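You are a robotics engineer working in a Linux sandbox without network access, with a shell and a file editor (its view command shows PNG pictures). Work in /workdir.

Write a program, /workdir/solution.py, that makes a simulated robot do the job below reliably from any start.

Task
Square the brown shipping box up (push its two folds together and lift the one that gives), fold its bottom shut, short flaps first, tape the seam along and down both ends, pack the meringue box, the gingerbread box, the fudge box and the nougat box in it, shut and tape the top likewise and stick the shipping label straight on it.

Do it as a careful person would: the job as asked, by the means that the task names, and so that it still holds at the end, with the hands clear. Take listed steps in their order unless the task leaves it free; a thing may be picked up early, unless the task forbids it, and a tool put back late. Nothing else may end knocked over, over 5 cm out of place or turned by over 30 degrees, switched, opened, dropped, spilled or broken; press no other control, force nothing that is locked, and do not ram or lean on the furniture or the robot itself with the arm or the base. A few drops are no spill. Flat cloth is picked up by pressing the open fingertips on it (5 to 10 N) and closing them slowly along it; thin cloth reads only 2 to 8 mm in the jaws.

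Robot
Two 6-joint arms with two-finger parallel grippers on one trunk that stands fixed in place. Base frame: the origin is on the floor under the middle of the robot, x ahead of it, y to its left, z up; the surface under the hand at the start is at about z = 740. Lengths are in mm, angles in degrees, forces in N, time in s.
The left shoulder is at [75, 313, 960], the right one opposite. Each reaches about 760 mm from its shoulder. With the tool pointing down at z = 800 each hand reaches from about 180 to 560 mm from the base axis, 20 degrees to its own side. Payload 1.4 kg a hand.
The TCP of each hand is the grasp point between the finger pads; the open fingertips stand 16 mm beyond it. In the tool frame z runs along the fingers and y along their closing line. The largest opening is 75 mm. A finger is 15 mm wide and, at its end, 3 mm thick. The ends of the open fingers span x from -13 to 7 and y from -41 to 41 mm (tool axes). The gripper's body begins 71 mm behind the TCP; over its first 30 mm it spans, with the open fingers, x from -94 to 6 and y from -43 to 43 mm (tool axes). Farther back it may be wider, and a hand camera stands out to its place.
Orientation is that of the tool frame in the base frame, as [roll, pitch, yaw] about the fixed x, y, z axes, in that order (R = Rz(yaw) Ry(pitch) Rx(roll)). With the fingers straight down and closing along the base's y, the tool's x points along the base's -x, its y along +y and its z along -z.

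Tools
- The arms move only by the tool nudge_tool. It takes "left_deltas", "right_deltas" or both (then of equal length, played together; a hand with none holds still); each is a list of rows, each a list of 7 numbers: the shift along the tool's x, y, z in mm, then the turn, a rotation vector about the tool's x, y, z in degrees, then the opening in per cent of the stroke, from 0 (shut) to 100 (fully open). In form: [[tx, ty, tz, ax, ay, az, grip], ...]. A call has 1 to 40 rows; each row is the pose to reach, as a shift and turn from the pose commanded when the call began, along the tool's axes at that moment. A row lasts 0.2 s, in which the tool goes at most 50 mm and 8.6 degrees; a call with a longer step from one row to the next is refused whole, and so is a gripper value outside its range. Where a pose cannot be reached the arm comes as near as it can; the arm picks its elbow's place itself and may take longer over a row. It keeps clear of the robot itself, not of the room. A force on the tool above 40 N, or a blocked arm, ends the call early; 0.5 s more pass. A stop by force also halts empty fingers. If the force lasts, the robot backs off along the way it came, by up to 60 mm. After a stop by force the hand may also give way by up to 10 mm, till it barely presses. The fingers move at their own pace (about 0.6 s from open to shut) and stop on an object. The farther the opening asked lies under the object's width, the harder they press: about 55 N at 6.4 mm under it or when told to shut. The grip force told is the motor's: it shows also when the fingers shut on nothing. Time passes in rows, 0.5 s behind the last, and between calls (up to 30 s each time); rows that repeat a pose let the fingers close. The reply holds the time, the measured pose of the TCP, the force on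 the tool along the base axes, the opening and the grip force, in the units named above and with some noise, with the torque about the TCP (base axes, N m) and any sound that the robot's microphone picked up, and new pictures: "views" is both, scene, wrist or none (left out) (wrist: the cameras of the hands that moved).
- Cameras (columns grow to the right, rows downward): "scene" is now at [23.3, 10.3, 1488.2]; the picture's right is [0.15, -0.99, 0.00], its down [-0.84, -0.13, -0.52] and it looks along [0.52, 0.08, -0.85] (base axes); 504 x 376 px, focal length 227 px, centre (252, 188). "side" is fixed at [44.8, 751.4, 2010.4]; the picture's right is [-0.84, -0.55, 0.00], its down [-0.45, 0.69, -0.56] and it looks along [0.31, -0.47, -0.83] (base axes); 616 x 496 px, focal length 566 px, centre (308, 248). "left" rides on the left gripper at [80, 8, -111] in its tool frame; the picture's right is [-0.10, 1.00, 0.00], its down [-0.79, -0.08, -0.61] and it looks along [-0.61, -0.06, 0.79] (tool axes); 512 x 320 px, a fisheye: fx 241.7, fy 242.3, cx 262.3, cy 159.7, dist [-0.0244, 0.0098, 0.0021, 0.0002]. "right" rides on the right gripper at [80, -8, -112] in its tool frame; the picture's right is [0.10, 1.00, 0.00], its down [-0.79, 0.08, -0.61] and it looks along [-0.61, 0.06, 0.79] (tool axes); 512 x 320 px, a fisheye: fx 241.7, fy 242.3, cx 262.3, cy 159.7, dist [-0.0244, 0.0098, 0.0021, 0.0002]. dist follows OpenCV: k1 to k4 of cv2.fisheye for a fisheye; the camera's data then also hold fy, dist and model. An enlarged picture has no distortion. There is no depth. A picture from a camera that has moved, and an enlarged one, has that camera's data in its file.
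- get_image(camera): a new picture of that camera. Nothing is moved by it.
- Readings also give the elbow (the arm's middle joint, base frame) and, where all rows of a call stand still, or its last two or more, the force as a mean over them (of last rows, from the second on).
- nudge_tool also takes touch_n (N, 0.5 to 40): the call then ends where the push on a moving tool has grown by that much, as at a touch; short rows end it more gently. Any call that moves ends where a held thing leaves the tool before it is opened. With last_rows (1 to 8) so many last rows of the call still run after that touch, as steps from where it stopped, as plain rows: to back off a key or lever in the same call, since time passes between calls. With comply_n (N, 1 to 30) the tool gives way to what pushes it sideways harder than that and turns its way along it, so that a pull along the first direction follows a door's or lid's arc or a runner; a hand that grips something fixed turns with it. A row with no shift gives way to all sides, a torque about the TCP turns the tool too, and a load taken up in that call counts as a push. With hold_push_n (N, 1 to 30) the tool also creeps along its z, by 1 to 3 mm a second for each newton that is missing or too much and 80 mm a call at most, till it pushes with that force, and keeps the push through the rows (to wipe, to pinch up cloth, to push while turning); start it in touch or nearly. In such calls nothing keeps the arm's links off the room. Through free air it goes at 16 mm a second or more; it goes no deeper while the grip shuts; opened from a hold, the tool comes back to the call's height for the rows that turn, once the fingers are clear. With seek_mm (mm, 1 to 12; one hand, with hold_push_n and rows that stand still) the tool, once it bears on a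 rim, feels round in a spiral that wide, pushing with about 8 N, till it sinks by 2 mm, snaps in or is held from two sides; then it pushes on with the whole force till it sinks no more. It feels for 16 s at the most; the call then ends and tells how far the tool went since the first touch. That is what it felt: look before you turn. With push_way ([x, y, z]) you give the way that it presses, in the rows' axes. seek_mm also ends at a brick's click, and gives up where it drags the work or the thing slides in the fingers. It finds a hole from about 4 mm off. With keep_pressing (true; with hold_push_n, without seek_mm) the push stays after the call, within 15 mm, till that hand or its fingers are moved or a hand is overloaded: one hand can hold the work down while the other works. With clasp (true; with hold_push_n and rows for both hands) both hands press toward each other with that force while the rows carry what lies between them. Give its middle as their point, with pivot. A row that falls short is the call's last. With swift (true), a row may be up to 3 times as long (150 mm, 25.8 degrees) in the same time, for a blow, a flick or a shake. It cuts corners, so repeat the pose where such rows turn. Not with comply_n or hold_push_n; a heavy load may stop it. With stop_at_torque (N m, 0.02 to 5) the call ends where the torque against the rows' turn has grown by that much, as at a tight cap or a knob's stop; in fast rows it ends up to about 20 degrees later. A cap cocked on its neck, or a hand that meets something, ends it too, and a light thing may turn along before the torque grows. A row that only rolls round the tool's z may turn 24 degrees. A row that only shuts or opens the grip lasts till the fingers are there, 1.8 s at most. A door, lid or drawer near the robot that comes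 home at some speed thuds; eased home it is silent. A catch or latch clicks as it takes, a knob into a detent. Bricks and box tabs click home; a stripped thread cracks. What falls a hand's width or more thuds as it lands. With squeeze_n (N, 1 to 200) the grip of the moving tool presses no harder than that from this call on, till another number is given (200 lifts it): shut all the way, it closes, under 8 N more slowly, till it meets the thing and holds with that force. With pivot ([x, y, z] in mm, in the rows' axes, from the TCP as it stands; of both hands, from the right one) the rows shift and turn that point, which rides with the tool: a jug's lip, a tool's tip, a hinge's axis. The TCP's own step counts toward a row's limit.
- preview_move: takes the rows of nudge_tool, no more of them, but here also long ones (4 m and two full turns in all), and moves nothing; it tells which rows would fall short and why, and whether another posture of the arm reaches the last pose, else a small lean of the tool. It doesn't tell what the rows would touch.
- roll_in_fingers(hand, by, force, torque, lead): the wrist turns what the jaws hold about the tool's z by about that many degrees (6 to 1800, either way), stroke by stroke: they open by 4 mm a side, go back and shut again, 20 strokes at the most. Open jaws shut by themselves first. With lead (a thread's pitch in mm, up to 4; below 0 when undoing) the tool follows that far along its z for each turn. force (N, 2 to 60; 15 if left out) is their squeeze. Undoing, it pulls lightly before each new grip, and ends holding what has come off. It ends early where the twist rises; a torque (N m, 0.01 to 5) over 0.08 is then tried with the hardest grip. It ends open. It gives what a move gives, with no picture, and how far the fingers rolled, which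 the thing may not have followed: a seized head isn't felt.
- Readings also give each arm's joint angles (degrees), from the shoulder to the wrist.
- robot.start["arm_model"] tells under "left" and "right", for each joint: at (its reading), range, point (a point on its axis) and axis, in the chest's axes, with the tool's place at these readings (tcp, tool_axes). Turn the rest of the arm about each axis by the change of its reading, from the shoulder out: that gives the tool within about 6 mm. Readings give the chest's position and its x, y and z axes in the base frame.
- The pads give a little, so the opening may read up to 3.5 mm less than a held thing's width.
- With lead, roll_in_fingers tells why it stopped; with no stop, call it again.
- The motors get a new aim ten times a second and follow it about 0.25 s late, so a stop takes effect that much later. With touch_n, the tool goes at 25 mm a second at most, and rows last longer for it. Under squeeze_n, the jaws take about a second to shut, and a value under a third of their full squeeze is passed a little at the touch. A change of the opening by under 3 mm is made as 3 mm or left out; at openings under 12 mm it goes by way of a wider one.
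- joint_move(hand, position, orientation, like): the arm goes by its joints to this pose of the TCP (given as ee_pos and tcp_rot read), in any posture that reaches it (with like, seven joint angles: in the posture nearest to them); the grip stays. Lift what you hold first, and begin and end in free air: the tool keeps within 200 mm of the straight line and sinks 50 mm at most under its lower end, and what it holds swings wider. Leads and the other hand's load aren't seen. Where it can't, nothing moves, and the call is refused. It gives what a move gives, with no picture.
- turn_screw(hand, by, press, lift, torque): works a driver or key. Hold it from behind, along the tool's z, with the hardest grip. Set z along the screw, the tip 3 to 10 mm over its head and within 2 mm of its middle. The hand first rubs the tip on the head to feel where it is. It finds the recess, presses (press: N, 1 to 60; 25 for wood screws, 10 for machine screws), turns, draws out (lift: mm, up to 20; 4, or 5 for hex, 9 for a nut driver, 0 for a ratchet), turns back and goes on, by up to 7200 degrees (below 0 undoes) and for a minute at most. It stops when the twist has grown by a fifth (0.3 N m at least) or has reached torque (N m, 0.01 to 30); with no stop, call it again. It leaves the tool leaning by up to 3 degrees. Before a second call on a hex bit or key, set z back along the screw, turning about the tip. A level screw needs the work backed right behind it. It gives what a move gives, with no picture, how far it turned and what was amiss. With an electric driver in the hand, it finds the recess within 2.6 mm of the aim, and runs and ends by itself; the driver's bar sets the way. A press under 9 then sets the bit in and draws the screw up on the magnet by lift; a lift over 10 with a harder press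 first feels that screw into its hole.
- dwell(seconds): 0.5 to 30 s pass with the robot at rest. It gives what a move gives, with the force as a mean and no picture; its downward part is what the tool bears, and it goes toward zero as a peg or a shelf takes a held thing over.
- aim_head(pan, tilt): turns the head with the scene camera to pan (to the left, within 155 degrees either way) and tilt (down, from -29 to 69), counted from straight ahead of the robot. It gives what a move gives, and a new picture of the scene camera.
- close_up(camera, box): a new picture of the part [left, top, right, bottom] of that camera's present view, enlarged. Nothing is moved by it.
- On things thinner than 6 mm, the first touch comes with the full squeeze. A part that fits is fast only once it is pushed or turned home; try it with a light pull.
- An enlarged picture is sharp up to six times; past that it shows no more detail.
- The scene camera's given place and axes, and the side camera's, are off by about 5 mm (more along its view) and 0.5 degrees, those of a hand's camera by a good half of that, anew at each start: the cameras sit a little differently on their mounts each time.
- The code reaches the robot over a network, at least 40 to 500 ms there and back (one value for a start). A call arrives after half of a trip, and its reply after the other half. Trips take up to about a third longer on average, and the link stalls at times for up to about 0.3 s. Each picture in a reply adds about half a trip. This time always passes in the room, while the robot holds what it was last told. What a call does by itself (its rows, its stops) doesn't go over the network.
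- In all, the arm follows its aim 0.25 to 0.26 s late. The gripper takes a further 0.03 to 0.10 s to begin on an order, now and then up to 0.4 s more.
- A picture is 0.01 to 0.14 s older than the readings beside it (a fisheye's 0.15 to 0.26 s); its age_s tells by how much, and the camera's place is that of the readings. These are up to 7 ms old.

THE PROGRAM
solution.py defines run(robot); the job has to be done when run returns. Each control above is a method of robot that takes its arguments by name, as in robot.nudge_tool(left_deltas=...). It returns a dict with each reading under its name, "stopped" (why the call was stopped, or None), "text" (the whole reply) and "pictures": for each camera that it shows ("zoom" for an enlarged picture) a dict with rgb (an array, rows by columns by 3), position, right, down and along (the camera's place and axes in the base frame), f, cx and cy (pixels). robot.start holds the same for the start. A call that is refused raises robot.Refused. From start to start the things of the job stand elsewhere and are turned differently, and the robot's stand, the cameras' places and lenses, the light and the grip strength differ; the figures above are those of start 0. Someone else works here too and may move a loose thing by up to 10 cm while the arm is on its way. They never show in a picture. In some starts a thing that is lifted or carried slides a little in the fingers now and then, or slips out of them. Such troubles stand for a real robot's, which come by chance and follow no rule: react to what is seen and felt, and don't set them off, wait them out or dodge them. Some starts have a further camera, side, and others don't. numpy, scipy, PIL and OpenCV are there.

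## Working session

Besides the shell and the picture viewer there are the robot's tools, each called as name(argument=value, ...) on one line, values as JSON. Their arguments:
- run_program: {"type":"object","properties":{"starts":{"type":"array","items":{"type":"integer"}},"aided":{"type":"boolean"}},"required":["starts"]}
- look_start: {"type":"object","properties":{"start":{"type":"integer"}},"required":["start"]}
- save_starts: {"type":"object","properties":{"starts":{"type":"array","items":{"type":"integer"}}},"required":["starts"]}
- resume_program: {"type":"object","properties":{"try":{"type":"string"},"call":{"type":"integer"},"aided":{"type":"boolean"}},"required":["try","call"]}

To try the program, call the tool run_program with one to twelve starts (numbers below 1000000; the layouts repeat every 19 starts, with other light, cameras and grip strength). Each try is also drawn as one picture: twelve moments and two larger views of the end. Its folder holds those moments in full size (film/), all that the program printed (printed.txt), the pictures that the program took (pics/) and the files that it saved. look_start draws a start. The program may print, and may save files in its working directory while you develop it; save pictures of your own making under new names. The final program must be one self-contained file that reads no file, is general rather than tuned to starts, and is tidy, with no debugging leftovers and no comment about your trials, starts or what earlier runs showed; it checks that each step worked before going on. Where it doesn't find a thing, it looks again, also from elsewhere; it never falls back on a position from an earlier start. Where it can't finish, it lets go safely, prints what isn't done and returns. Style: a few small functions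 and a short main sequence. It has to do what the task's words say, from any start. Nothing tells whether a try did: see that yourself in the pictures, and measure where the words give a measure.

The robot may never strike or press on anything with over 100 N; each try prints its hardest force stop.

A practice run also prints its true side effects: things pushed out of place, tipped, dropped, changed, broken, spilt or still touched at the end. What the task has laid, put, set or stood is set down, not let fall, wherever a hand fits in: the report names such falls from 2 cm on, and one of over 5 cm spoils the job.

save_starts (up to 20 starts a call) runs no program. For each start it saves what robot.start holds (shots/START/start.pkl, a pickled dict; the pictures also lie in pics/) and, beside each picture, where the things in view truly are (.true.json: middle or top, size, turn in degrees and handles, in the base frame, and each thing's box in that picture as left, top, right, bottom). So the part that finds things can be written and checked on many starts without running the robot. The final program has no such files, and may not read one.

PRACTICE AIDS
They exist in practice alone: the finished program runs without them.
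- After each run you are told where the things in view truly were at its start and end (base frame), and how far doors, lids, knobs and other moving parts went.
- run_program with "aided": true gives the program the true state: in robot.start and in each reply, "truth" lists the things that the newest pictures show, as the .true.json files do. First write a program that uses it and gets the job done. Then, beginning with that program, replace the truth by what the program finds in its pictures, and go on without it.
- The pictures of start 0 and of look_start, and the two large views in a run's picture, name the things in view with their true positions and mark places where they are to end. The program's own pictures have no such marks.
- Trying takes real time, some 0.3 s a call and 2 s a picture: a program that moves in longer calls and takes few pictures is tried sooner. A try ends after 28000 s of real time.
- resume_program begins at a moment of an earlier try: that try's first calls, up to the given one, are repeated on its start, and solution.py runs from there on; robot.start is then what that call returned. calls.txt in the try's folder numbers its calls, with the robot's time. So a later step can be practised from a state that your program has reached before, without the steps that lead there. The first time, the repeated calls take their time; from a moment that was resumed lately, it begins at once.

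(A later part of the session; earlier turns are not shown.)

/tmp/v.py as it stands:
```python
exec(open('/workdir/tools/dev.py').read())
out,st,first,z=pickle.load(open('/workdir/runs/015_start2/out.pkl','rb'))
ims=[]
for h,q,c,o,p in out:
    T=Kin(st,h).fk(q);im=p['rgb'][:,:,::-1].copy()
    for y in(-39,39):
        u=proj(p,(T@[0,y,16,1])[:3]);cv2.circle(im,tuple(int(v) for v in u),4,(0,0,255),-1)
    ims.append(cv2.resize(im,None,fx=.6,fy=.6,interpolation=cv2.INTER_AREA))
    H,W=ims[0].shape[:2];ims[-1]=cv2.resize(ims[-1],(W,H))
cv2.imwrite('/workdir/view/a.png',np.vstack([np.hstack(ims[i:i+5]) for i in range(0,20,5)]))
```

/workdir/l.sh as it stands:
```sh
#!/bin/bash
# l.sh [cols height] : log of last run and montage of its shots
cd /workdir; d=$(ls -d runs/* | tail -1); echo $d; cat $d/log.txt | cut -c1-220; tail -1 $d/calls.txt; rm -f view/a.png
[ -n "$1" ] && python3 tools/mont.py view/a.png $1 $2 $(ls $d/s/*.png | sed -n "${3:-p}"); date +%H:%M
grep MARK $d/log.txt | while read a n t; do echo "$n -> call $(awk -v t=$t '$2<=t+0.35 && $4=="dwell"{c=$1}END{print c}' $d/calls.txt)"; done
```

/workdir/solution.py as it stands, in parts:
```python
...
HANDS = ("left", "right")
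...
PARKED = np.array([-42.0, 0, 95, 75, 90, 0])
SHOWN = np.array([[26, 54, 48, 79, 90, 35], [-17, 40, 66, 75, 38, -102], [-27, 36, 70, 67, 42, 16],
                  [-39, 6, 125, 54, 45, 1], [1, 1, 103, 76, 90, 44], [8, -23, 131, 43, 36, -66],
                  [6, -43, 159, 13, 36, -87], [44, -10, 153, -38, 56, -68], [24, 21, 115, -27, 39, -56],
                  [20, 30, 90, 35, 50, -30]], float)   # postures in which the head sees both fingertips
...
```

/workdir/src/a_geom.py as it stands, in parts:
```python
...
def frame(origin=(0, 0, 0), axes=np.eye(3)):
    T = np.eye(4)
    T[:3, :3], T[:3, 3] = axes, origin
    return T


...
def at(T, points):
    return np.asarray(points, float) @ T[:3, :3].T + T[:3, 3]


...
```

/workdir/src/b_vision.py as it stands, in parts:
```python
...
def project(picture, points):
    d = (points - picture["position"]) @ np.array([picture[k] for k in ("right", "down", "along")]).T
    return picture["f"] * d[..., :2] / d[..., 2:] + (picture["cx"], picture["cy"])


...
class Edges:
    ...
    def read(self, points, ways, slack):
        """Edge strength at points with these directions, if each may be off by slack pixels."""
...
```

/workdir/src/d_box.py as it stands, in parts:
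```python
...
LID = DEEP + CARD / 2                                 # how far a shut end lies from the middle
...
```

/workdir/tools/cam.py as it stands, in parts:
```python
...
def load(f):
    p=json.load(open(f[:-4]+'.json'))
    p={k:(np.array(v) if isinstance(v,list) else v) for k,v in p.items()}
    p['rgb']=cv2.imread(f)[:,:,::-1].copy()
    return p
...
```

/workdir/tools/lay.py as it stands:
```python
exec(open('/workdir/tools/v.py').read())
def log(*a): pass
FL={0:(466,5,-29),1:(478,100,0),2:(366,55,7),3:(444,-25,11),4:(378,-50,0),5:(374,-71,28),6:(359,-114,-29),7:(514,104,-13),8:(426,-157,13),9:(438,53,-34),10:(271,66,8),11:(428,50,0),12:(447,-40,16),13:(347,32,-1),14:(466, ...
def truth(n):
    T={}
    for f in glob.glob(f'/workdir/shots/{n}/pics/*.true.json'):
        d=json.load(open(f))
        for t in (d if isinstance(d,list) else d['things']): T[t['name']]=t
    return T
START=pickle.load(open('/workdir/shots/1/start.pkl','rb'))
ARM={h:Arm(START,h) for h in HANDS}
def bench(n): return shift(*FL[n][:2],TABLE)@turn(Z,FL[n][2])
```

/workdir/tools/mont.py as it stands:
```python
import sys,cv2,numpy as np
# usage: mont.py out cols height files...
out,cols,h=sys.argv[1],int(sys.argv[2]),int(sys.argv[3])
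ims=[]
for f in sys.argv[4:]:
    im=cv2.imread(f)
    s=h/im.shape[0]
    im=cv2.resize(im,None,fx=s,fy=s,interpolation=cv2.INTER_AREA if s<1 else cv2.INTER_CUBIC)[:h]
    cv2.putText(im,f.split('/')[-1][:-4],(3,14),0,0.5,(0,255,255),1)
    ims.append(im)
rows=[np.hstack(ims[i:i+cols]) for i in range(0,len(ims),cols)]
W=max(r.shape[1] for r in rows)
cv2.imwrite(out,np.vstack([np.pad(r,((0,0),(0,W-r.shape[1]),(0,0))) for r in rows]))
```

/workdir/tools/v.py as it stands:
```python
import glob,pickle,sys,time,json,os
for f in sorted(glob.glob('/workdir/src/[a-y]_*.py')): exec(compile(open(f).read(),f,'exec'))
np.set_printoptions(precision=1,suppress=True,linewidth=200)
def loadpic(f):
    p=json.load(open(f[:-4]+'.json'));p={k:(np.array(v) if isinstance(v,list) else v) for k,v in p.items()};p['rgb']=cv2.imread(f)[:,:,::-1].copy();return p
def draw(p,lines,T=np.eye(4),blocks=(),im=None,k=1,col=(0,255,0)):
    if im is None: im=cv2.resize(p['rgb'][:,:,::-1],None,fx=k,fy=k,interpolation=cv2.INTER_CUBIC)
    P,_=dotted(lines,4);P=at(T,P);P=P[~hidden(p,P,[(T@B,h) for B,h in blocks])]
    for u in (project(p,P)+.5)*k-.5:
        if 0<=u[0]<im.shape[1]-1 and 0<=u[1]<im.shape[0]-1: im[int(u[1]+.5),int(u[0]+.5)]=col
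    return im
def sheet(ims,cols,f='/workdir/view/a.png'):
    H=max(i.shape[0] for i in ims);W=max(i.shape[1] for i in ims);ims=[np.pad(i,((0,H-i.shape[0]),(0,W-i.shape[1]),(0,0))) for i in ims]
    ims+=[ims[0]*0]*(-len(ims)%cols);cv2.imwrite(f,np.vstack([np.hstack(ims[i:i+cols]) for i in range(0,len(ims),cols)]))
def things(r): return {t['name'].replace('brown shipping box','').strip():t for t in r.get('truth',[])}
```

resume_program(try="081_start1", call=1093, aided=true)

```text
start 1: the program ran to its end; ended at 2253 s after 98 calls; force stops 0; side effects: none; picture: runs/084_start1/film.png
truly, at the start (base frame, mm): meringue box middle [409.0, 337.0, 761.0], turned -169.0 degrees; brown shipping box inside top [433.0, 180.0, 823.0], turned -90.0 degrees; gingerbread box middle [401.0, 509.0, 757.0], turned -46.0 degrees; fudge box middle [491.0, -370.0, 755.0], turned 93.0 degrees; nougat box middle [379.0, -408.0, 754.0], turned 130.0 degrees; shipping label middle [583.0, 400.0, 815.0], turned -90.0 degrees; short toadstool stem middle [448.0, -570.0, 777.0], turned -90.0 degrees; tall toadstool stem middle [498.0, -620.0, 788.0], turned -90.0 degrees; chocolate fir middle [548.0, -570.0, 795.0], turned -90.0 degrees; red tape gun middle [486.0, -204.0, 769.0], turned -2.0 degrees; short toadstool stem middle [448.0, -670.0, 777.0], turned -90.0 degrees; chocolate fir middle [548.0, -620.0, 795.0], turned -90.0 degrees; cake pillar middle [598.0, -570.0, 801.0], turned -90.0 degrees; drying block middle [523.0, -645.0, 754.0], turned -90.0 degrees; chocolate fir middle [548.0, -670.0, 795.0], turned -90.0 degrees; cake pillar middle [598.0, -620.0, 801.0], turned -90.0 degrees
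truly, at the end (base frame, mm): brown shipping box middle [415.0, -54.0, 792.0], turned 152.0 degrees; shipping label middle [474.0, 53.0, 845.0], turned -118.0 degrees; short toadstool stem middle [448.0, -570.0, 777.0], turned -90.0 degrees; short toadstool stem middle [448.0, -670.0, 777.0], turned -90.0 degrees; tall toadstool stem middle [498.0, -620.0, 788.0], turned -90.0 degrees; chocolate fir middle [548.0, -570.0, 795.0], turned -90.0 degrees; chocolate fir middle [548.0, -620.0, 795.0], turned -90.0 degrees; drying block middle [523.0, -645.0, 754.0], turned -90.0 degrees; chocolate fir middle [548.0, -670.0, 795.0], turned -90.0 degrees; cake pillar middle [598.0, -570.0, 801.0], turned -90.0 degrees; cake pillar middle [598.0, -620.0, 801.0], turned -90.0 degrees; label feeder middle [609.0, 400.0, 777.0], turned -90.0 degrees; cake pillar middle [598.0, -670.0, 801.0], turned -90.0 degrees
truly, parts that move: brown shipping box left wall turns from 90 (shut) to 0 (open) degrees: 89.4 at the start, 89.4 to 89.4 on the way, 89.4 at the end; brown shipping box left top flap turns from 90 (shut) to 0 (open) degrees: 90 at the start, 89.8 to 90 on the way, 90 at the end; brown shipping box front top flap turns from 90 (shut) to 0 (open) degrees: 90 at the start, 89.7 to 90 on the way, 89.7 at the end; brown shipping box front bottom flap turns from 90 (shut) to 0 (open) degrees: 90 at the start, 90 to 90 on the way, 90 at the end; brown shipping box back top flap turns from 90 (shut) to 0 (open) degrees: 90.2 at the start, 90.1 to 90.3 on the way, 90.3 at the end; brown shipping box back wall turns from 90 (shut) to 0 (open) degrees: 90.6 at the start, 90.6 to 90.6 on the way, 90.6 at the end; brown shipping box right top flap turns from 90 (shut) to 0 (open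) degrees: 90 at the start, 89.8 to 90 on the way, 90 at the end; brown shipping box right wall turns from 90 (shut) to 0 (open) degrees: 89.4 at the start, 89.4 to 89.4 on the way, 89.4 at the end
```

```bash
cd /workdir && ./l.sh 5 280 | cut -c1-150
```

```text
runs/084_start1
UNREACH 1 right travel [   1.3   43.7   85.6   20.8   58.9 -131.4] 0
far | btf=90 ftf=90 ltf=90 rtf=90 | in None None | tips [ 254.7  475.5 1002.9] [ 613.4 -233.1  839. ]
label [570.1 393.9 815. ] -0.2 0.59
easiest left -90 0.0
at | btf=90 ltf=90 rtf=90 | in None None | tips [528.8 394.9 828.2] [ 244.7 -490.4  999.5]
      {'centre': [584.0, 400.0, 821.0], 'yaw': -90.0, 'tilt': 0, 'foot_top_z': [815.0, 827.0]} Fr [3.0, -2.7, 2.0] 49.8
pinch 0.3 | btf=90 ltf=90 rtf=90 | in None None | tips [529.5 396.4 829.2] [ 244.7 -490.4  999.5]
      {'centre': [585.0, 400.0, 825.0], 'yaw': -90.0, 'tilt': 0, 'foot_top_z': [815.0, 835.0]} Fr [3.7, -3.1, 1.6] 49.8
z62 | btf=90 ftf=90 ltf=90 rtf=90 | in None None | tips [432.5  52.3 919.1] [ 243.8 -490.1  999.1]
      {'centre': [475.0, 42.0, 888.0], 'yaw': -115.0, 'tilt': 43, 'foot_top_z': [851.0, 925.0]} Fr [3.5, -2.4, 0.9] 0.0
z50 | btf=90 ftf=90 ltf=90 rtf=90 | in None None | tips [430.9  53.6 907.9] [ 243.5 -489.8  999.1]
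      {'centre': [476.0, 43.0, 879.0], 'yaw': -115.0, 'tilt': 40, 'foot_top_z': [844.0, 914.0]} Fr [3.3, -2.3, 2.1] 0.0
z30 | btf=90 ftf=90 ltf=90 rtf=90 | in None None | tips [422.7  58.5 888.5] [ 243.4 -489.8  999.5]
      {'centre': [473.0, 45.0, 869.0], 'yaw': -115.0, 'tilt': 26, 'foot_top_z': [845.0, 894.0]} Fr [2.6, -2.1, 1.8] 0.0
z12 | btf=90 ftf=90 ltf=90 rtf=90 | in None None | tips [415.3  61.7 868.4] [ 243.4 -489.8  999.5]
      {'centre': [468.0, 47.0, 859.0], 'yaw': -115.0, 'tilt': 10, 'foot_top_z': [845.0, 873.0]} Fr [2.1, -1.6, 0.7] 0.0
z0 | btf=90 ftf=90 ltf=90 rtf=90 | in None None | tips [414.   61.3 859.1] [ 242.8 -489.9  999. ]
      {'centre': [468.0, 47.0, 854.0], 'yaw': -115.0, 'tilt': 0, 'foot_top_z': [845.0, 864.0]} Fr [2.5, -0.7, 1.1] 0.0
dab | btf=90 ftf=90 ltf=90 rtf=90 | in None None | tips [414.6  61.  858.7] [481.9  27.8 843.3]
      {'centre': [469.0, 47.0, 854.0], 'yaw': -115.0, 'tilt': 0, 'foot_top_z': [844.0, 864.0]} Fr [-0.8, -2.2, 14.2] 0.0
dab | btf=90 ftf=90 ltf=90 rtf=90 | in None None | tips [415.   60.7 858.9] [452.   42.  843.5]
      {'centre': [469.0, 46.0, 854.0], 'yaw': -115.0, 'tilt': 0, 'foot_top_z': [844.0, 864.0]} Fr [0.6, 1.9, 11.7] 0.0
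open | btf=90 ftf=90 ltf=90 rtf=90 | in None None | tips [413.3  61.7 855.5] [451.6  41.6 842.9]
      {'centre': [468.0, 47.0, 849.0], 'yaw': -115.0, 'tilt': 0, 'foot_top_z': [844.0, 855.0]} Fr [0.5, 1.0, 11.7] 0.0
off | btf=90 ftf=90 ltf=90 rtf=90 | in None None | tips [364.7  87.3 916.5] [452.4  41.4 843. ]
      {'centre': [467.0, 48.0, 845.0], 'yaw': -115.0, 'tilt': 0, 'foot_top_z': [844.0, 845.0]} Fr [0.5, 1.0, 12.6] 0.0
dab | btf=90 ftf=90 ltf=90 rtf=90 | in None None | tips [246.8 467.6 998.7] [413.2  60.  844. ]
      {'centre': [467.0, 48.0, 845.0], 'yaw': -115.0, 'tilt': 0, 'foot_top_z': [844.0, 845.0]} Fr [-1.8, -1.3, 10.7] 0.0
end |  | in None None | tips [247.  468.  999.1] [ 250.2 -492.4  995.5]
      {'centre': [467.0, 48.0, 845.0], 'yaw': -115.0, 'tilt': 0, 'foot_top_z': [844.0, 845.0]} Fr [5.1, -3.6, 2.6] 0.0
end |  | in None None | tips [247.  468.  999.1] [ 250.2 -492.4  995.5]
      {'centre': [467.0, 48.0, 845.0], 'yaw': -115.0, 'tilt': 0, 'foot_top_z': [844.0, 845.0]} Fr [5.1, -3.6, 2.6] 0.0
wiped |  | in None None | tips [247.5 468.6 999.9] [ 250.5 -491.4  995.8]
      {'centre': [474.0, 53.0, 845.0], 'yaw': -118.0, 'tilt': 0, 'foot_top_z': [844.0, 845.0]} Fr [4.6, -2.0, 3.3] 0.0
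1191 2252.8 s close_up
13:28
```

View /workdir/view/a.png

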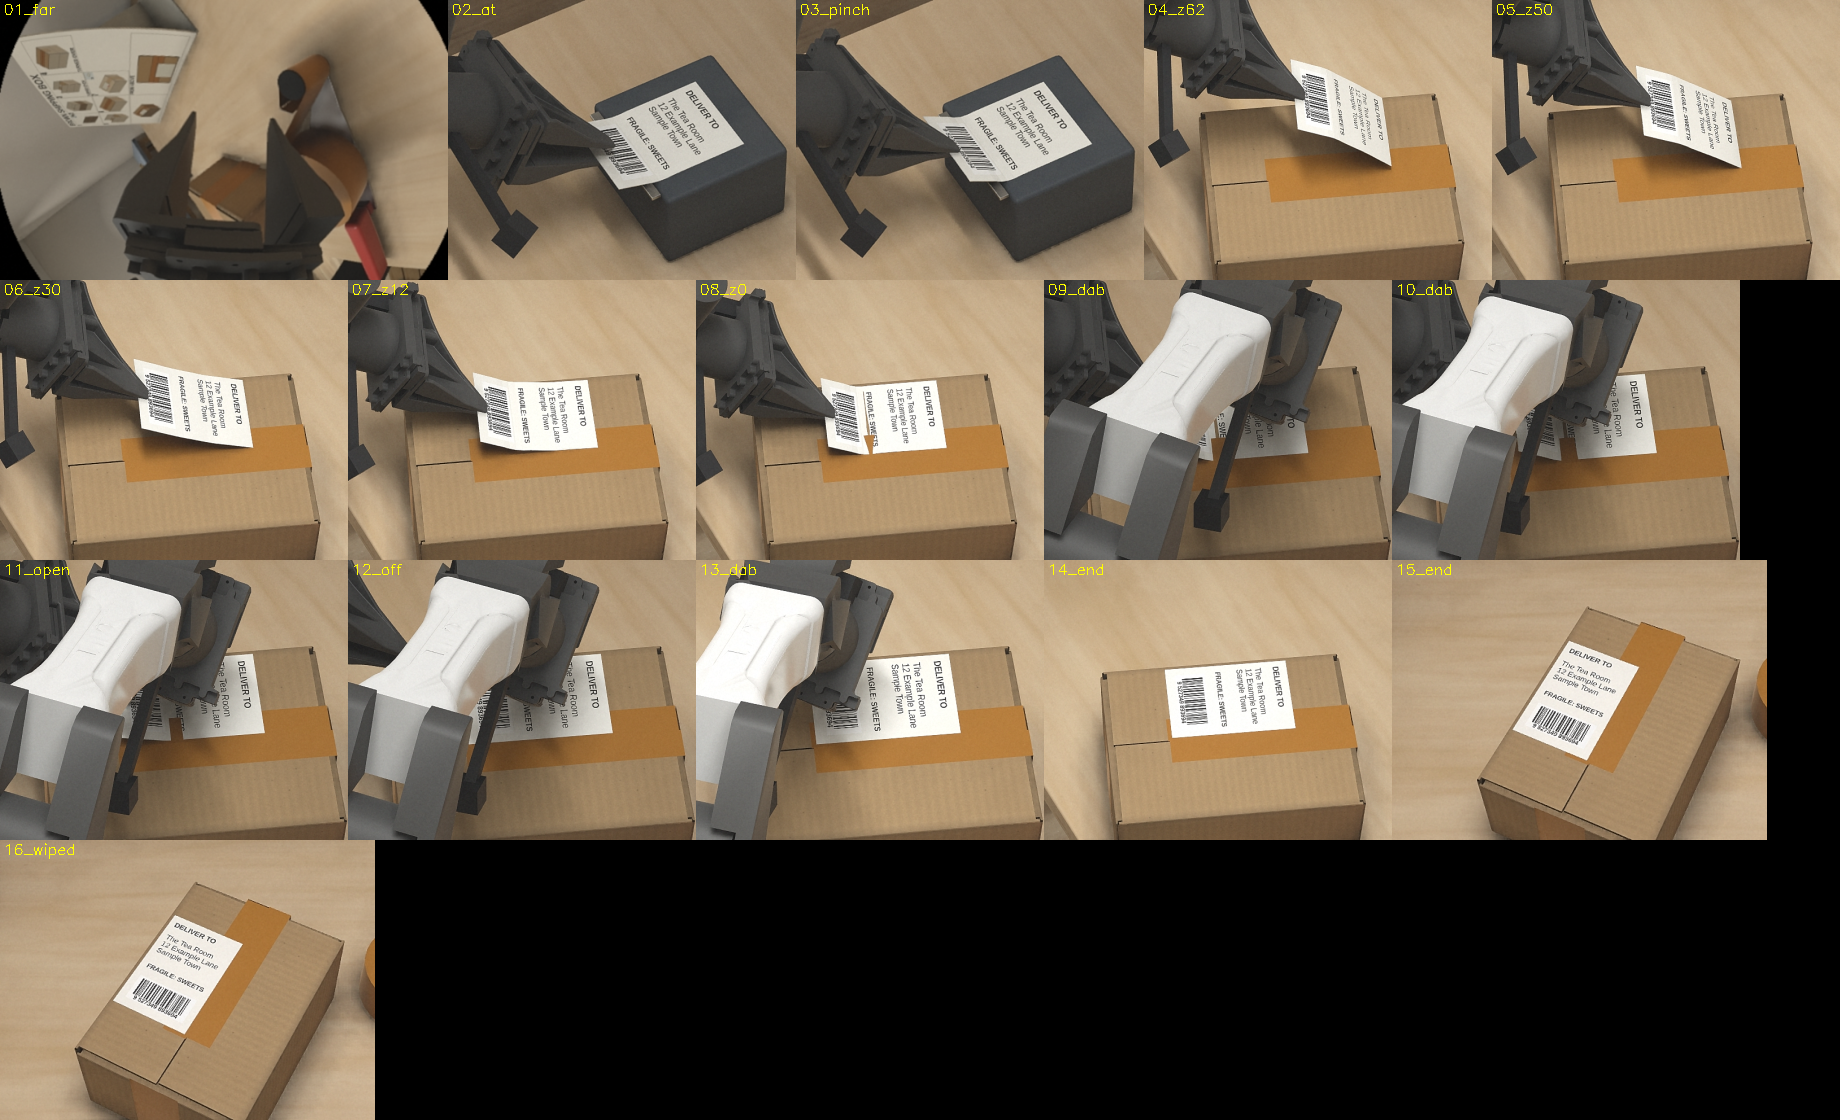

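```bash
cd /workdir; python3 -c "
import cv2
im=cv2.imread('runs/084_start1/s/01_far.png');cv2.imwrite('view/a.png',cv2.resize(im[160:270,190:340],None,fx=6,fy=6,interpolation=cv2.INTER_CUBIC))"
```

```text
(no output)
```

View /workdir/view/a.png

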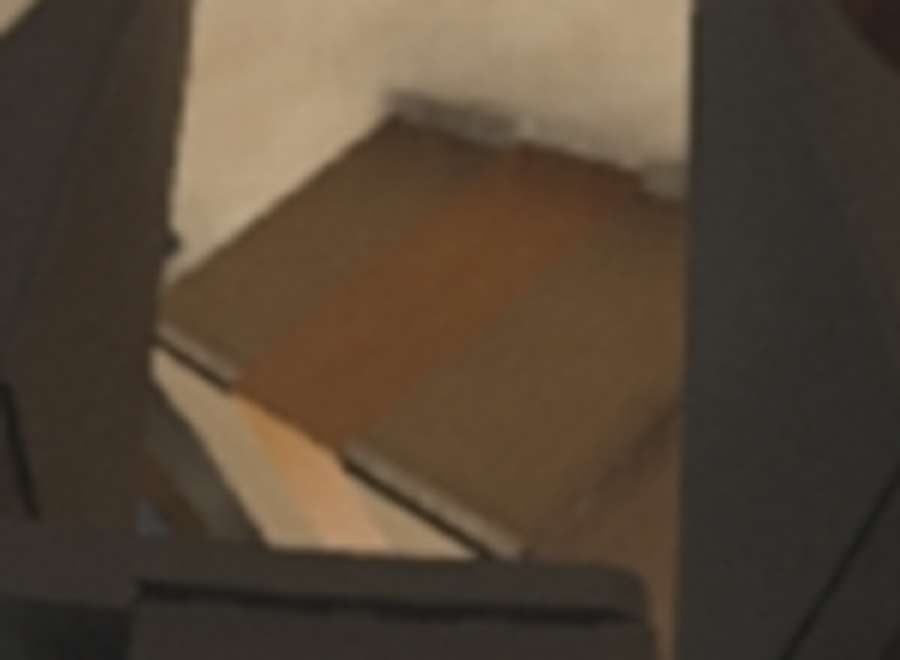

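```bash
cd /workdir && cat > /tmp/p3.py <<'E'
exec(open('/workdir/tools/lay.py').read())
def rect(p,T,xr,yr,k=3):
    u,v=np.meshgrid(np.arange(*xr,1/k),np.arange(*yr,1/k))
    P=at(T,np.stack([u,v,0*u],-1));uv=project(p,P).astype(np.float32)
    return cv2.remap(p['rgb'][:,:,::-1],uv[...,0],uv[...,1],cv2.INTER_CUBIC)
ims=[]
for run,i,c,yaw in (('076_start1',-2,(445,14,871),66.5),('080_start1',-1,(433.1,8.9,792.5),65.6),('081_start1',-5,(433.8,8.9,792.5),65.6)):
    G,A,k=pickle.load(open(sorted(glob.glob(f'runs/{run}/*.pkl'),key=lambda f:'taped' in f)[-1],'rb'))
    fs=sorted(glob.glob(f'runs/{run}/pics/*_zoom.png'),key=lambda f:int(os.path.basename(f).split('_')[0]))
    p=loadpic(fs[i]);p['position']=at(G['camera_error'],p['position']);seat=k['seat']
    W=seat@frame((0,114,LID),np.c_[-X,-Z,np.cross(-X,-Z)])
    im=rect(p,W,(-100,100),(-20,125))
    for z in range(0,110,10): cv2.line(im,(0,(z+20)*3),(30 if z%50 else 600,(z+20)*3),(0,255,0),1)
    ims.append(im)
sheet(ims,3)
E
python3 /tmp/p3.py
```

```text
(no output)
```

View /workdir/view/a.png

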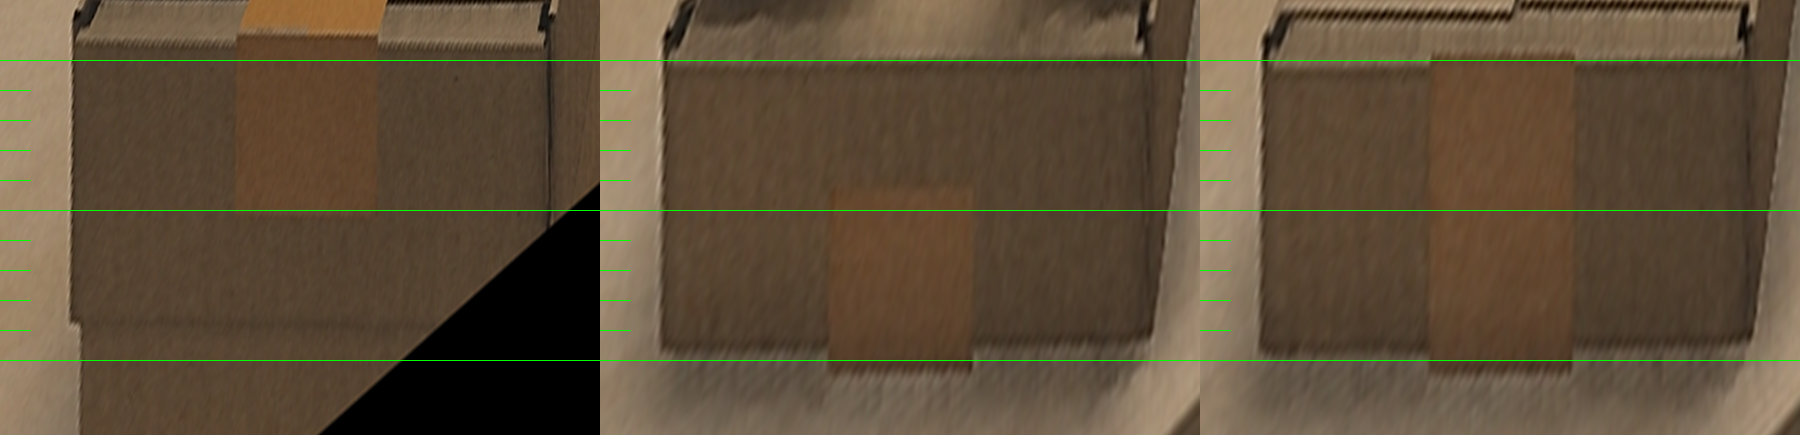

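```bash
cd /workdir && ls view; grep -l "" runs/00[2-4]*/pics/*zoom.json | head -30
```

```text
a.png
runs/002_start1/pics/001_zoom.json
runs/002_start1/pics/002_zoom.json
runs/002_start1/pics/003_zoom.json
runs/002_start1/pics/004_zoom.json
runs/002_start1/pics/005_zoom.json
runs/002_start1/pics/006_zoom.json
runs/002_start1/pics/007_zoom.json
runs/003_start1/pics/011_zoom.json
runs/004_start1/pics/002_zoom.json
runs/004_start1/pics/004_zoom.json
runs/004_start1/pics/008_zoom.json
runs/004_start1/pics/012_zoom.json
```

```bash
cd /workdir && python3 tools/mont.py view/a.png 3 420 $(ls runs/002_start1/pics/00[1-7]_zoom.png)
```

```text
(no output)
```

View /workdir/view/a.png

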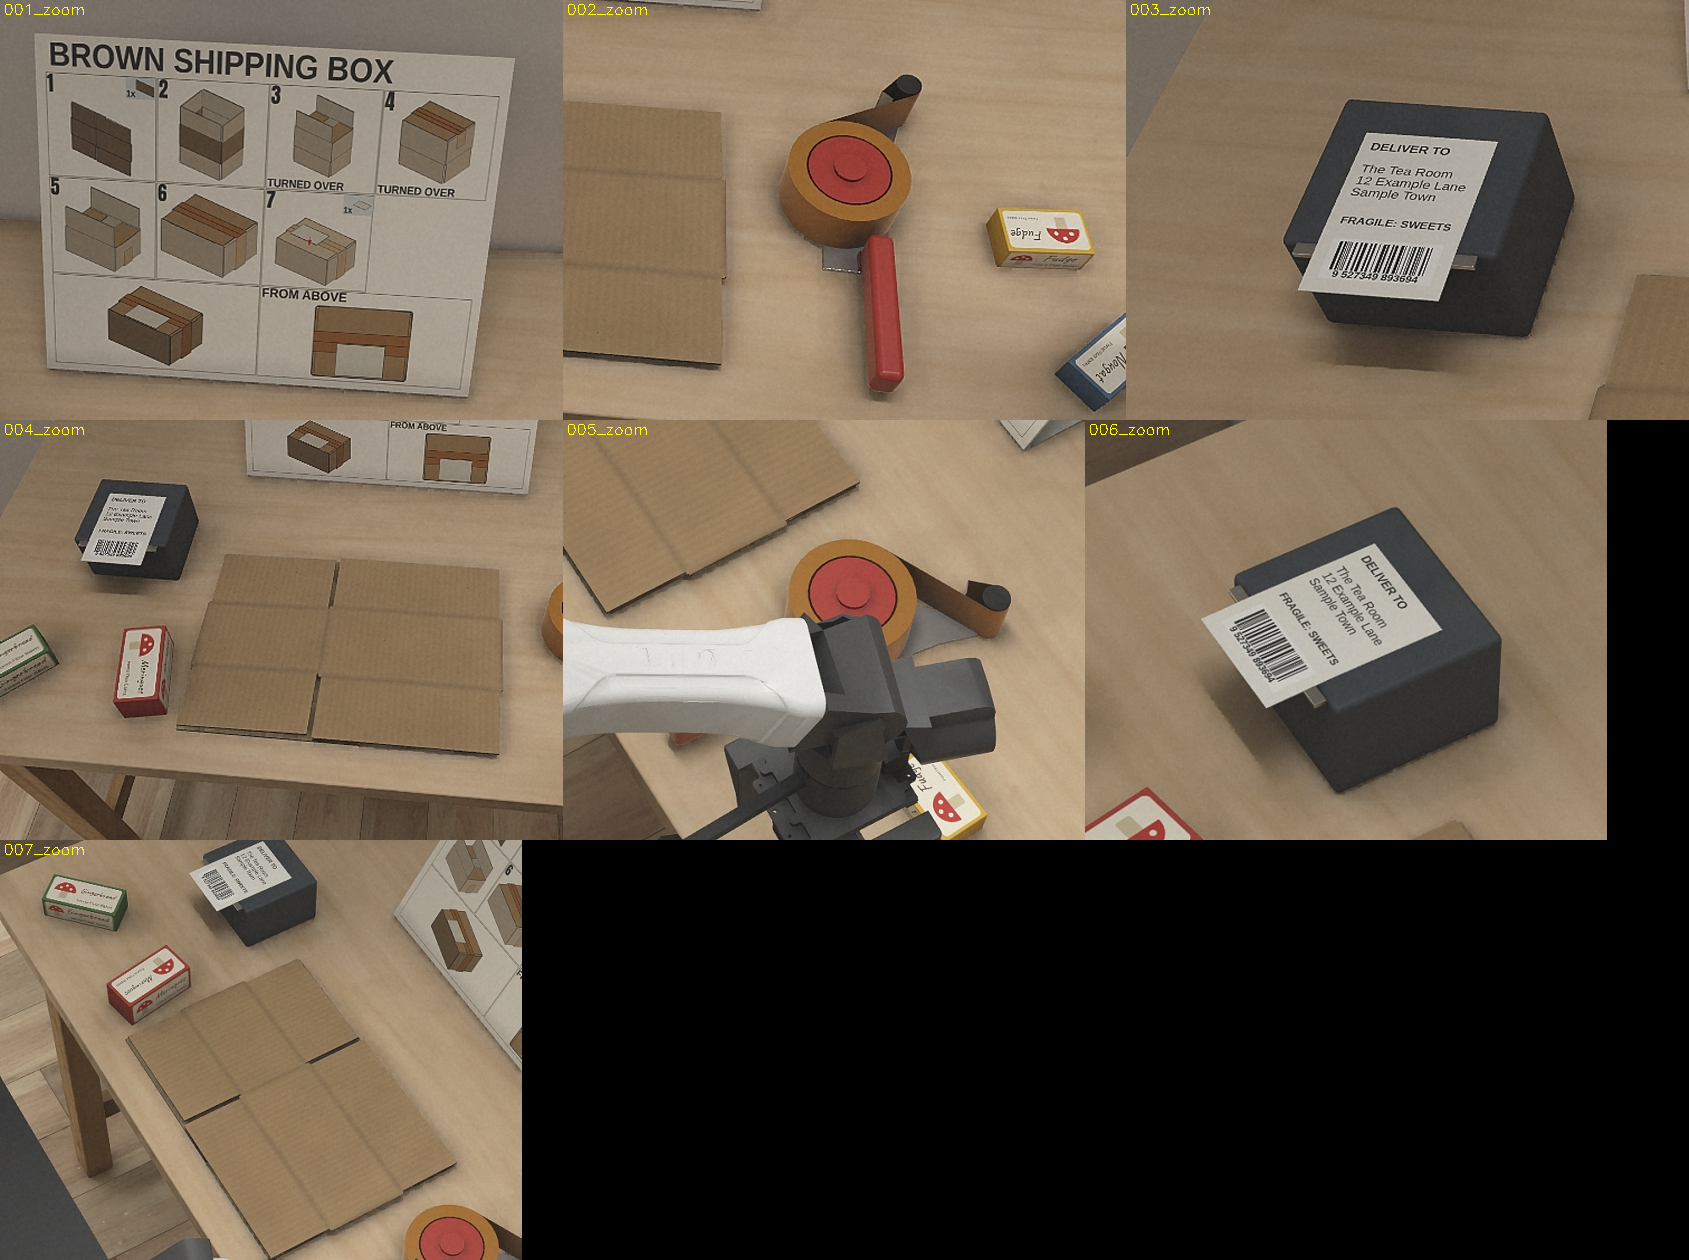

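```bash
cd /workdir; cat > /tmp/p4.py <<'E'
exec(open('/workdir/tools/lay.py').read())
np.set_printoptions(precision=2)
V,S,p,z=pickle.load(open('runs/017_start1/out.pkl','rb'))
print(open('runs/017_start1/solution.py').read().split('FRICTION =')[1][:60])
for h in HANDS:
    Q=np.array([v[0] for v in V[h]]);sg=np.sign(np.diff(np.vstack([PARKED,SHOWN]),axis=0));d=np.abs(np.diff(np.vstack([PARKED,SHOWN]),axis=0))
    print(h);print(np.c_[SHOWN-Q,sg*(d>2)])
ims=[]
for n in range(19):
    f=glob.glob(f'shots/{n}/pics/*scene.png')[0];ims.append(cv2.imread(f)[40:300,30:480])
sheet(ims,4)
E
python3 /tmp/p4.py
```

```text
 np.array([0.4, 1.1, 1.0, 1.0, 1.1, 1.1])   # degrees by whi
left
[[-0.4  0.5 -0.4 -0.2  1.2 -0.3  1.   1.  -1.   1.   0.   1. ]
 [ 0.1 -1.2  0.3  0.1 -0.2  0.3 -1.  -1.   1.  -1.  -1.  -1. ]
 [ 0.2 -0.8 -0.3  0.2 -0.1 -0.2 -1.  -1.   1.  -1.   1.   1. ]
 [-0.2  0.  -0.3  0.4 -0.2  0.3 -1.  -1.   1.  -1.   1.  -1. ]
 [-0.1 -0.1  0.3 -0.4 -0.5 -0.3  1.  -1.  -1.   1.   1.   1. ]
 [ 0.   0.3 -0.2  0.2 -0.2  0.3  1.  -1.   1.  -1.  -1.  -1. ]
 [-0.1  0.7  0.  -0.4  0.   0.4 -0.  -1.   1.  -1.   0.  -1. ]
 [ 0.1 -0.1 -0.4  0.  -0.3 -0.3  1.   1.  -1.  -1.   1.   1. ]
 [ 0.2  0.1 -0.3  0.  -0.2 -0.4 -1.   1.  -1.   1.  -1.   1. ]
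 [-0.1  0.3 -0.2 -0.1 -0.3 -0.3 -1.   1.  -1.   1.   1.   1. ]]
right
[[-0.4  0.1  0.2 -1.9  0.6 -0.3  1.   1.  -1.   1.   0.   1. ]
 [ 0.1 -0.4 -0.5  1.4 -0.3  0.2 -1.  -1.   1.  -1.  -1.  -1. ]
 [ 0.  -0.7 -0.3  0.1 -0.1  0.1 -1.  -1.   1.  -1.   1.   1. ]
 [ 0.1  0.1 -0.1  0.   0.   0.7 -1.  -1.   1.  -1.   1.  -1. ]
 [ 0.   0.6 -0.2  0.  -0.3 -0.2  1.  -1.  -1.   1.   1.   1. ]
 [ 0.   0.9 -0.2  0.1 -0.3  0.   1.  -1.   1.  -1.  -1.  -1. ]
 [ 0.1  1.2 -0.2 -0.4  0.1  0.5 -0.  -1.   1.  -1.   0.  -1. ]
 [ 0.  -0.3 -0.2 -0.6 -0.4 -0.3  1.   1.  -1.  -1.   1.   1. ]
 [ 0.3  0.  -0.3  0.1  0.3 -0.1 -1.   1.  -1.   1.  -1.   1. ]
 [ 0.   0.   0.3 -0.5 -0.3 -0.2 -1.   1.  -1.   1.   1.   1. ]]
```

View /workdir/view/a.png

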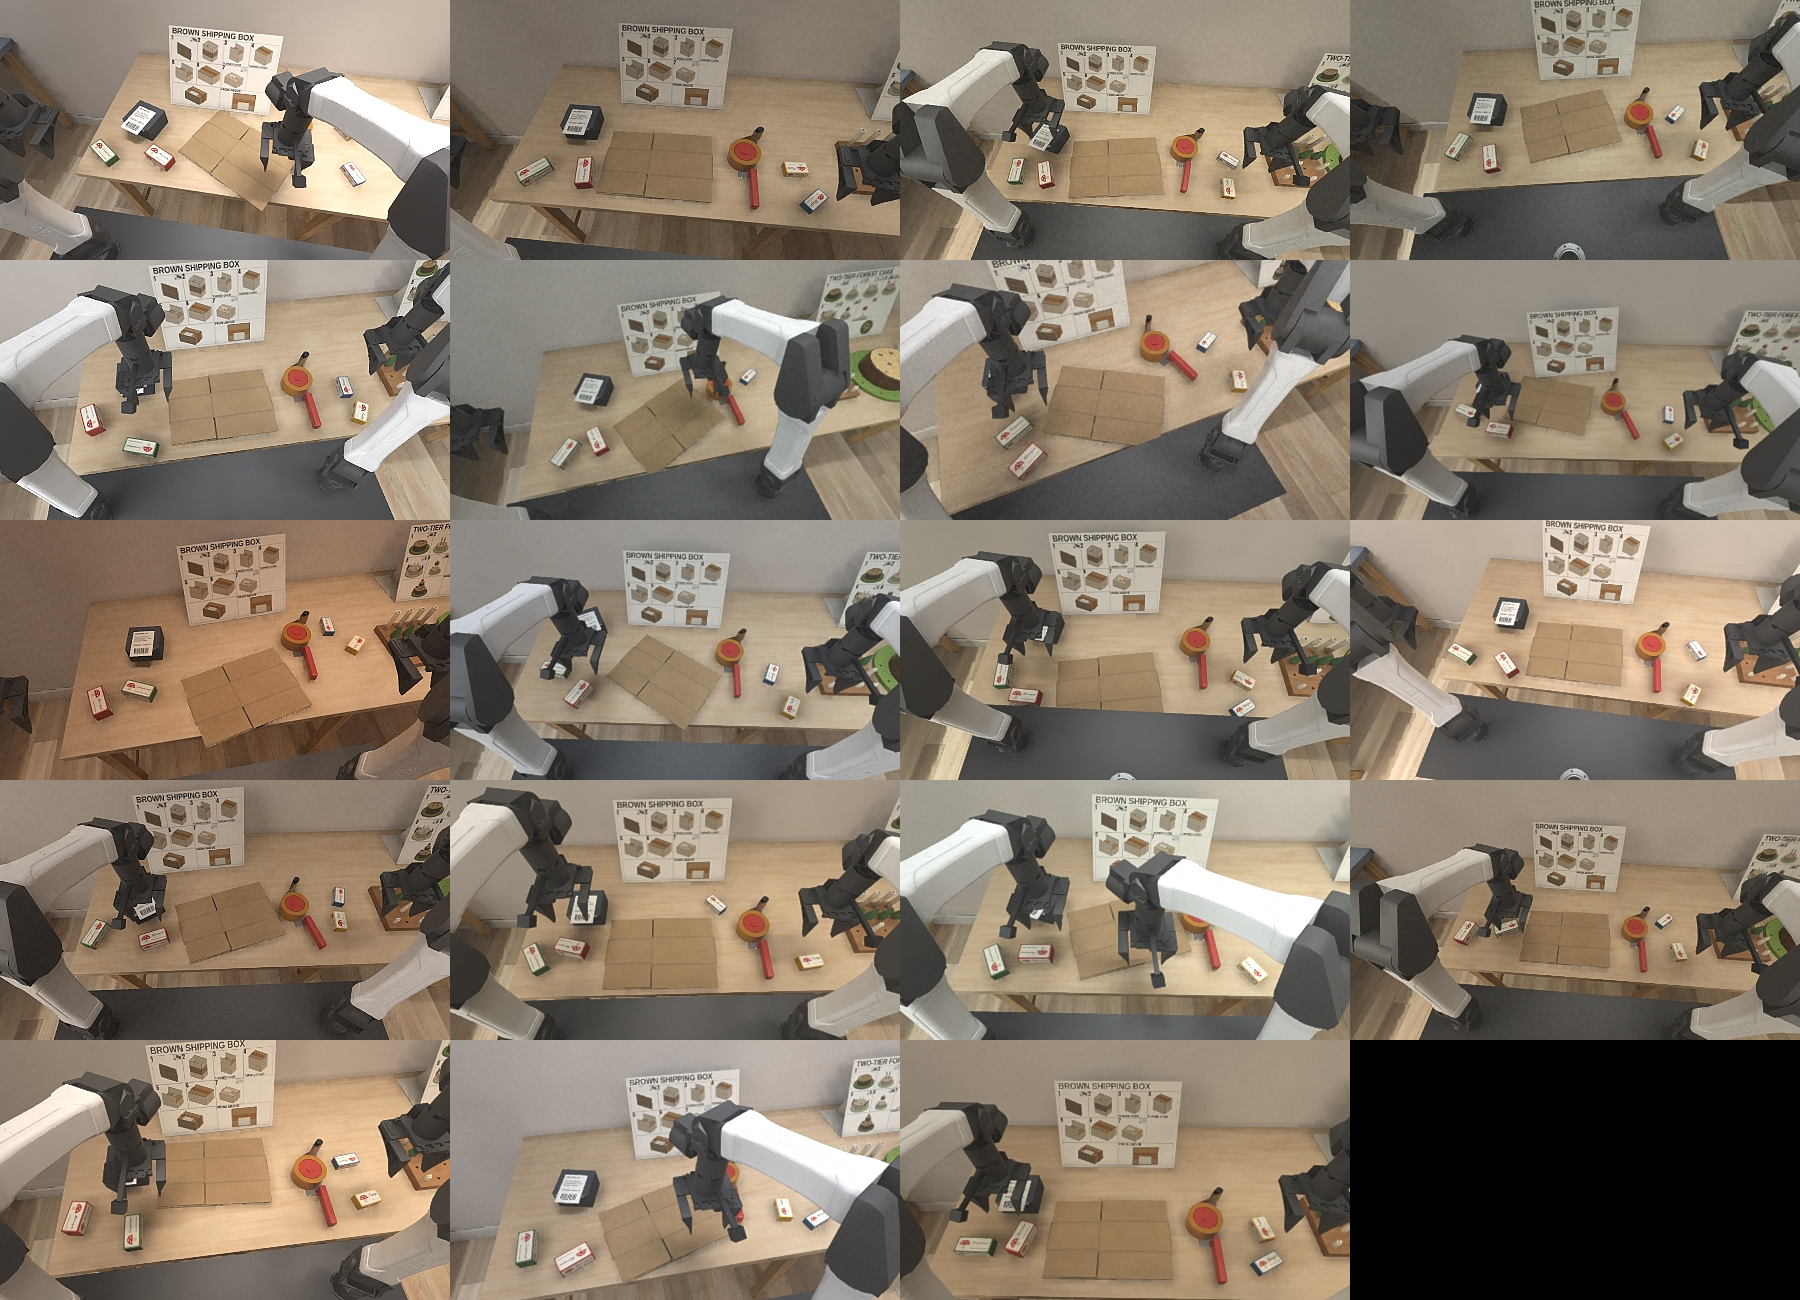

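```bash
cd /workdir && cat > /tmp/p5.py <<'E'
exec(open('/workdir/tools/lay.py').read())
np.set_printoptions(precision=2)
def chroma(rgb):
    l=np.log(rgb.astype(np.float32)+8);return np.dstack([l[...,0]-l[...,1],l[...,2]-l[...,1],l.mean(2)])
def samp(C,p,P):
    u=np.rint(project(p,P)).astype(int);ok=(u>=0).all(1)&(u<C.shape[1::-1]).all(1);return C[u[ok,1],u[ok,0]]
for n in (0,1,3,6,8,11,13,16,17):
    p=loadpic(glob.glob(f'shots/{n}/pics/*scene.png')[0]);T=truth(n);C=chroma(p['rgb'])
    G=np.array([(x,y,740) for x in range(300,620,10) for y in range(-500,500,10)]);t=np.median(samp(C,p,G),0)
    s='%d f%.0f table %s '%(n,p['f'],t)
    for k,d in (('meringue box',(1,0)),('gingerbread box',(-1,-.2)),('fudge box',(0,-1)),('nougat box',(-.7,.7))):
        if k not in T: continue
        P=np.array(T[k]['centre'])+[(x,y,0) for x in range(-55,56,3) for y in range(-55,56,3)]
        c=samp(C,p,P)-t;v=c[:,:2]@d;s+=k[0]+str(np.median(c[v>np.percentile(v,95)],0))+' '
    if 'red tape gun' in T:
        P=np.array(T['red tape gun']['centre'])+[(27+x,12+y,24) for x in range(-12,13,3) for y in range(-12,13,3)];s+='hub'+str(np.median(samp(C,p,P),0)-t)
    if 'label feeder' in T:
        P=np.array(T['label feeder']['centre'])+[(x,y,38) for x in range(-50,50,3) for y in range(-50,50,3)];c=samp(C,p,P)-t;o=np.argsort(c[:,2]);s+=' dark'+str(np.median(c[o[:200]],0))+' white'+str(np.median(c[o[-200:]],0))
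    print(s)
E
python3 /tmp/p5.py; cat shots/1/pics/000_left.json | head -c 700; ls runs/*/pics/*zoom.json | wc -l; grep -l '"left"' runs/0[0-3]*/pics/*zoom.json | head -3
```

```text
0 f227 table [ 0.13 -0.17  5.2 ] m[ 0.63 -0.02 -0.88] g[-0.29 -0.21 -0.93] f[ 0.04 -0.04 -0.25] n[-0.13  0.2  -0.09] hub[-0.06  0.12 -1.16]
1 f246 table [ 0.15 -0.21  4.81] m[ 0.54  0.06 -0.81] g[-0.17 -0.12 -0.65] f[ 0.13 -0.47 -0.45] n[-0.28  0.32 -0.75] hub[ 0.69  0.11 -0.33]
3 f204 table [ 0.12 -0.21  4.88] m[ 0.49  0.05 -0.97] g[-0.15 -0.06 -0.52] f[ 0.14 -0.45 -0.63] n[-0.24  0.31 -0.69] hub[ 0.69  0.09 -0.33] dark[-0.16  0.21 -0.7 ] white[-0.12  0.17  0.42]
6 f239 table [ 0.14 -0.19  4.95] m[ 0.26  0.07 -0.49] g[-0.14 -0.01 -0.43] f[ 0.1  -0.42 -0.41] n[-0.23  0.32 -0.56]  dark[-0.14  0.17 -0.96] white[-0.14  0.19 -0.65]
8 f249 table [ 0.28 -0.3   4.83] m[ 0.65 -0.16 -0.97] g[-0.28 -0.18 -0.8 ] f[ 0.18 -0.65 -0.61] n[-0.21  0.3  -0.67] 
11 f203 table [ 0.17 -0.2   5.14] m[ 0.48  0.06 -0.91] g[-0.28 -0.15 -0.85] f[ 0.1  -0.41 -0.54] n[-0.17  0.2   0.43] hub[ 0.67  0.12 -0.34] dark[-0.14  0.19 -0.7 ] white[-0.14  0.17  0.4 ]
13 f230 table [ 0.16 -0.23  4.97] m[ 0.48  0.08 -0.91] g[-0.28 -0.13 -0.88] f[ 0.14 -0.47 -0.52] n[-0.12  0.18  0.42] hub[ 0.69  0.1  -0.37] dark[-0.11  0.16 -0.79] white[-0.13  0.17  0.42]
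16 f249 table [ 0.2  -0.25  4.98] m[ 0.47  0.05 -0.73] g[-0.22 -0.08 -0.66] f[ 0.14 -0.46 -0.51] n[-0.21  0.26 -0.15] hub[ 0.68  0.11 -0.25] dark[-0.14  0.19 -1.06] white[-0.14  0.2  -0.65]
17 f260 table [ 0.12 -0.16  5.03] m[ 0.24  0.07 -0.28] g[-0.28 -0.11 -0.79] f[ 0.12 -0.44 -0.36] n[-0.24  0.31 -0.59] 
{"position": [166.5, 600.9, 1066.5], "right": [0.0823, 0.9964, 0.0196], "down": [0.7867, -0.077, 0.6125], "along": [0.6118, -0.035, -0.7902], "f": 241.7, "cx": 262.3, "cy": 159.7, "fy": 242.3, "dist": [-0.0244, 0.0098, 0.0021, 0.0002], "model": "fisheye", "age_s": 0.199}1016
```

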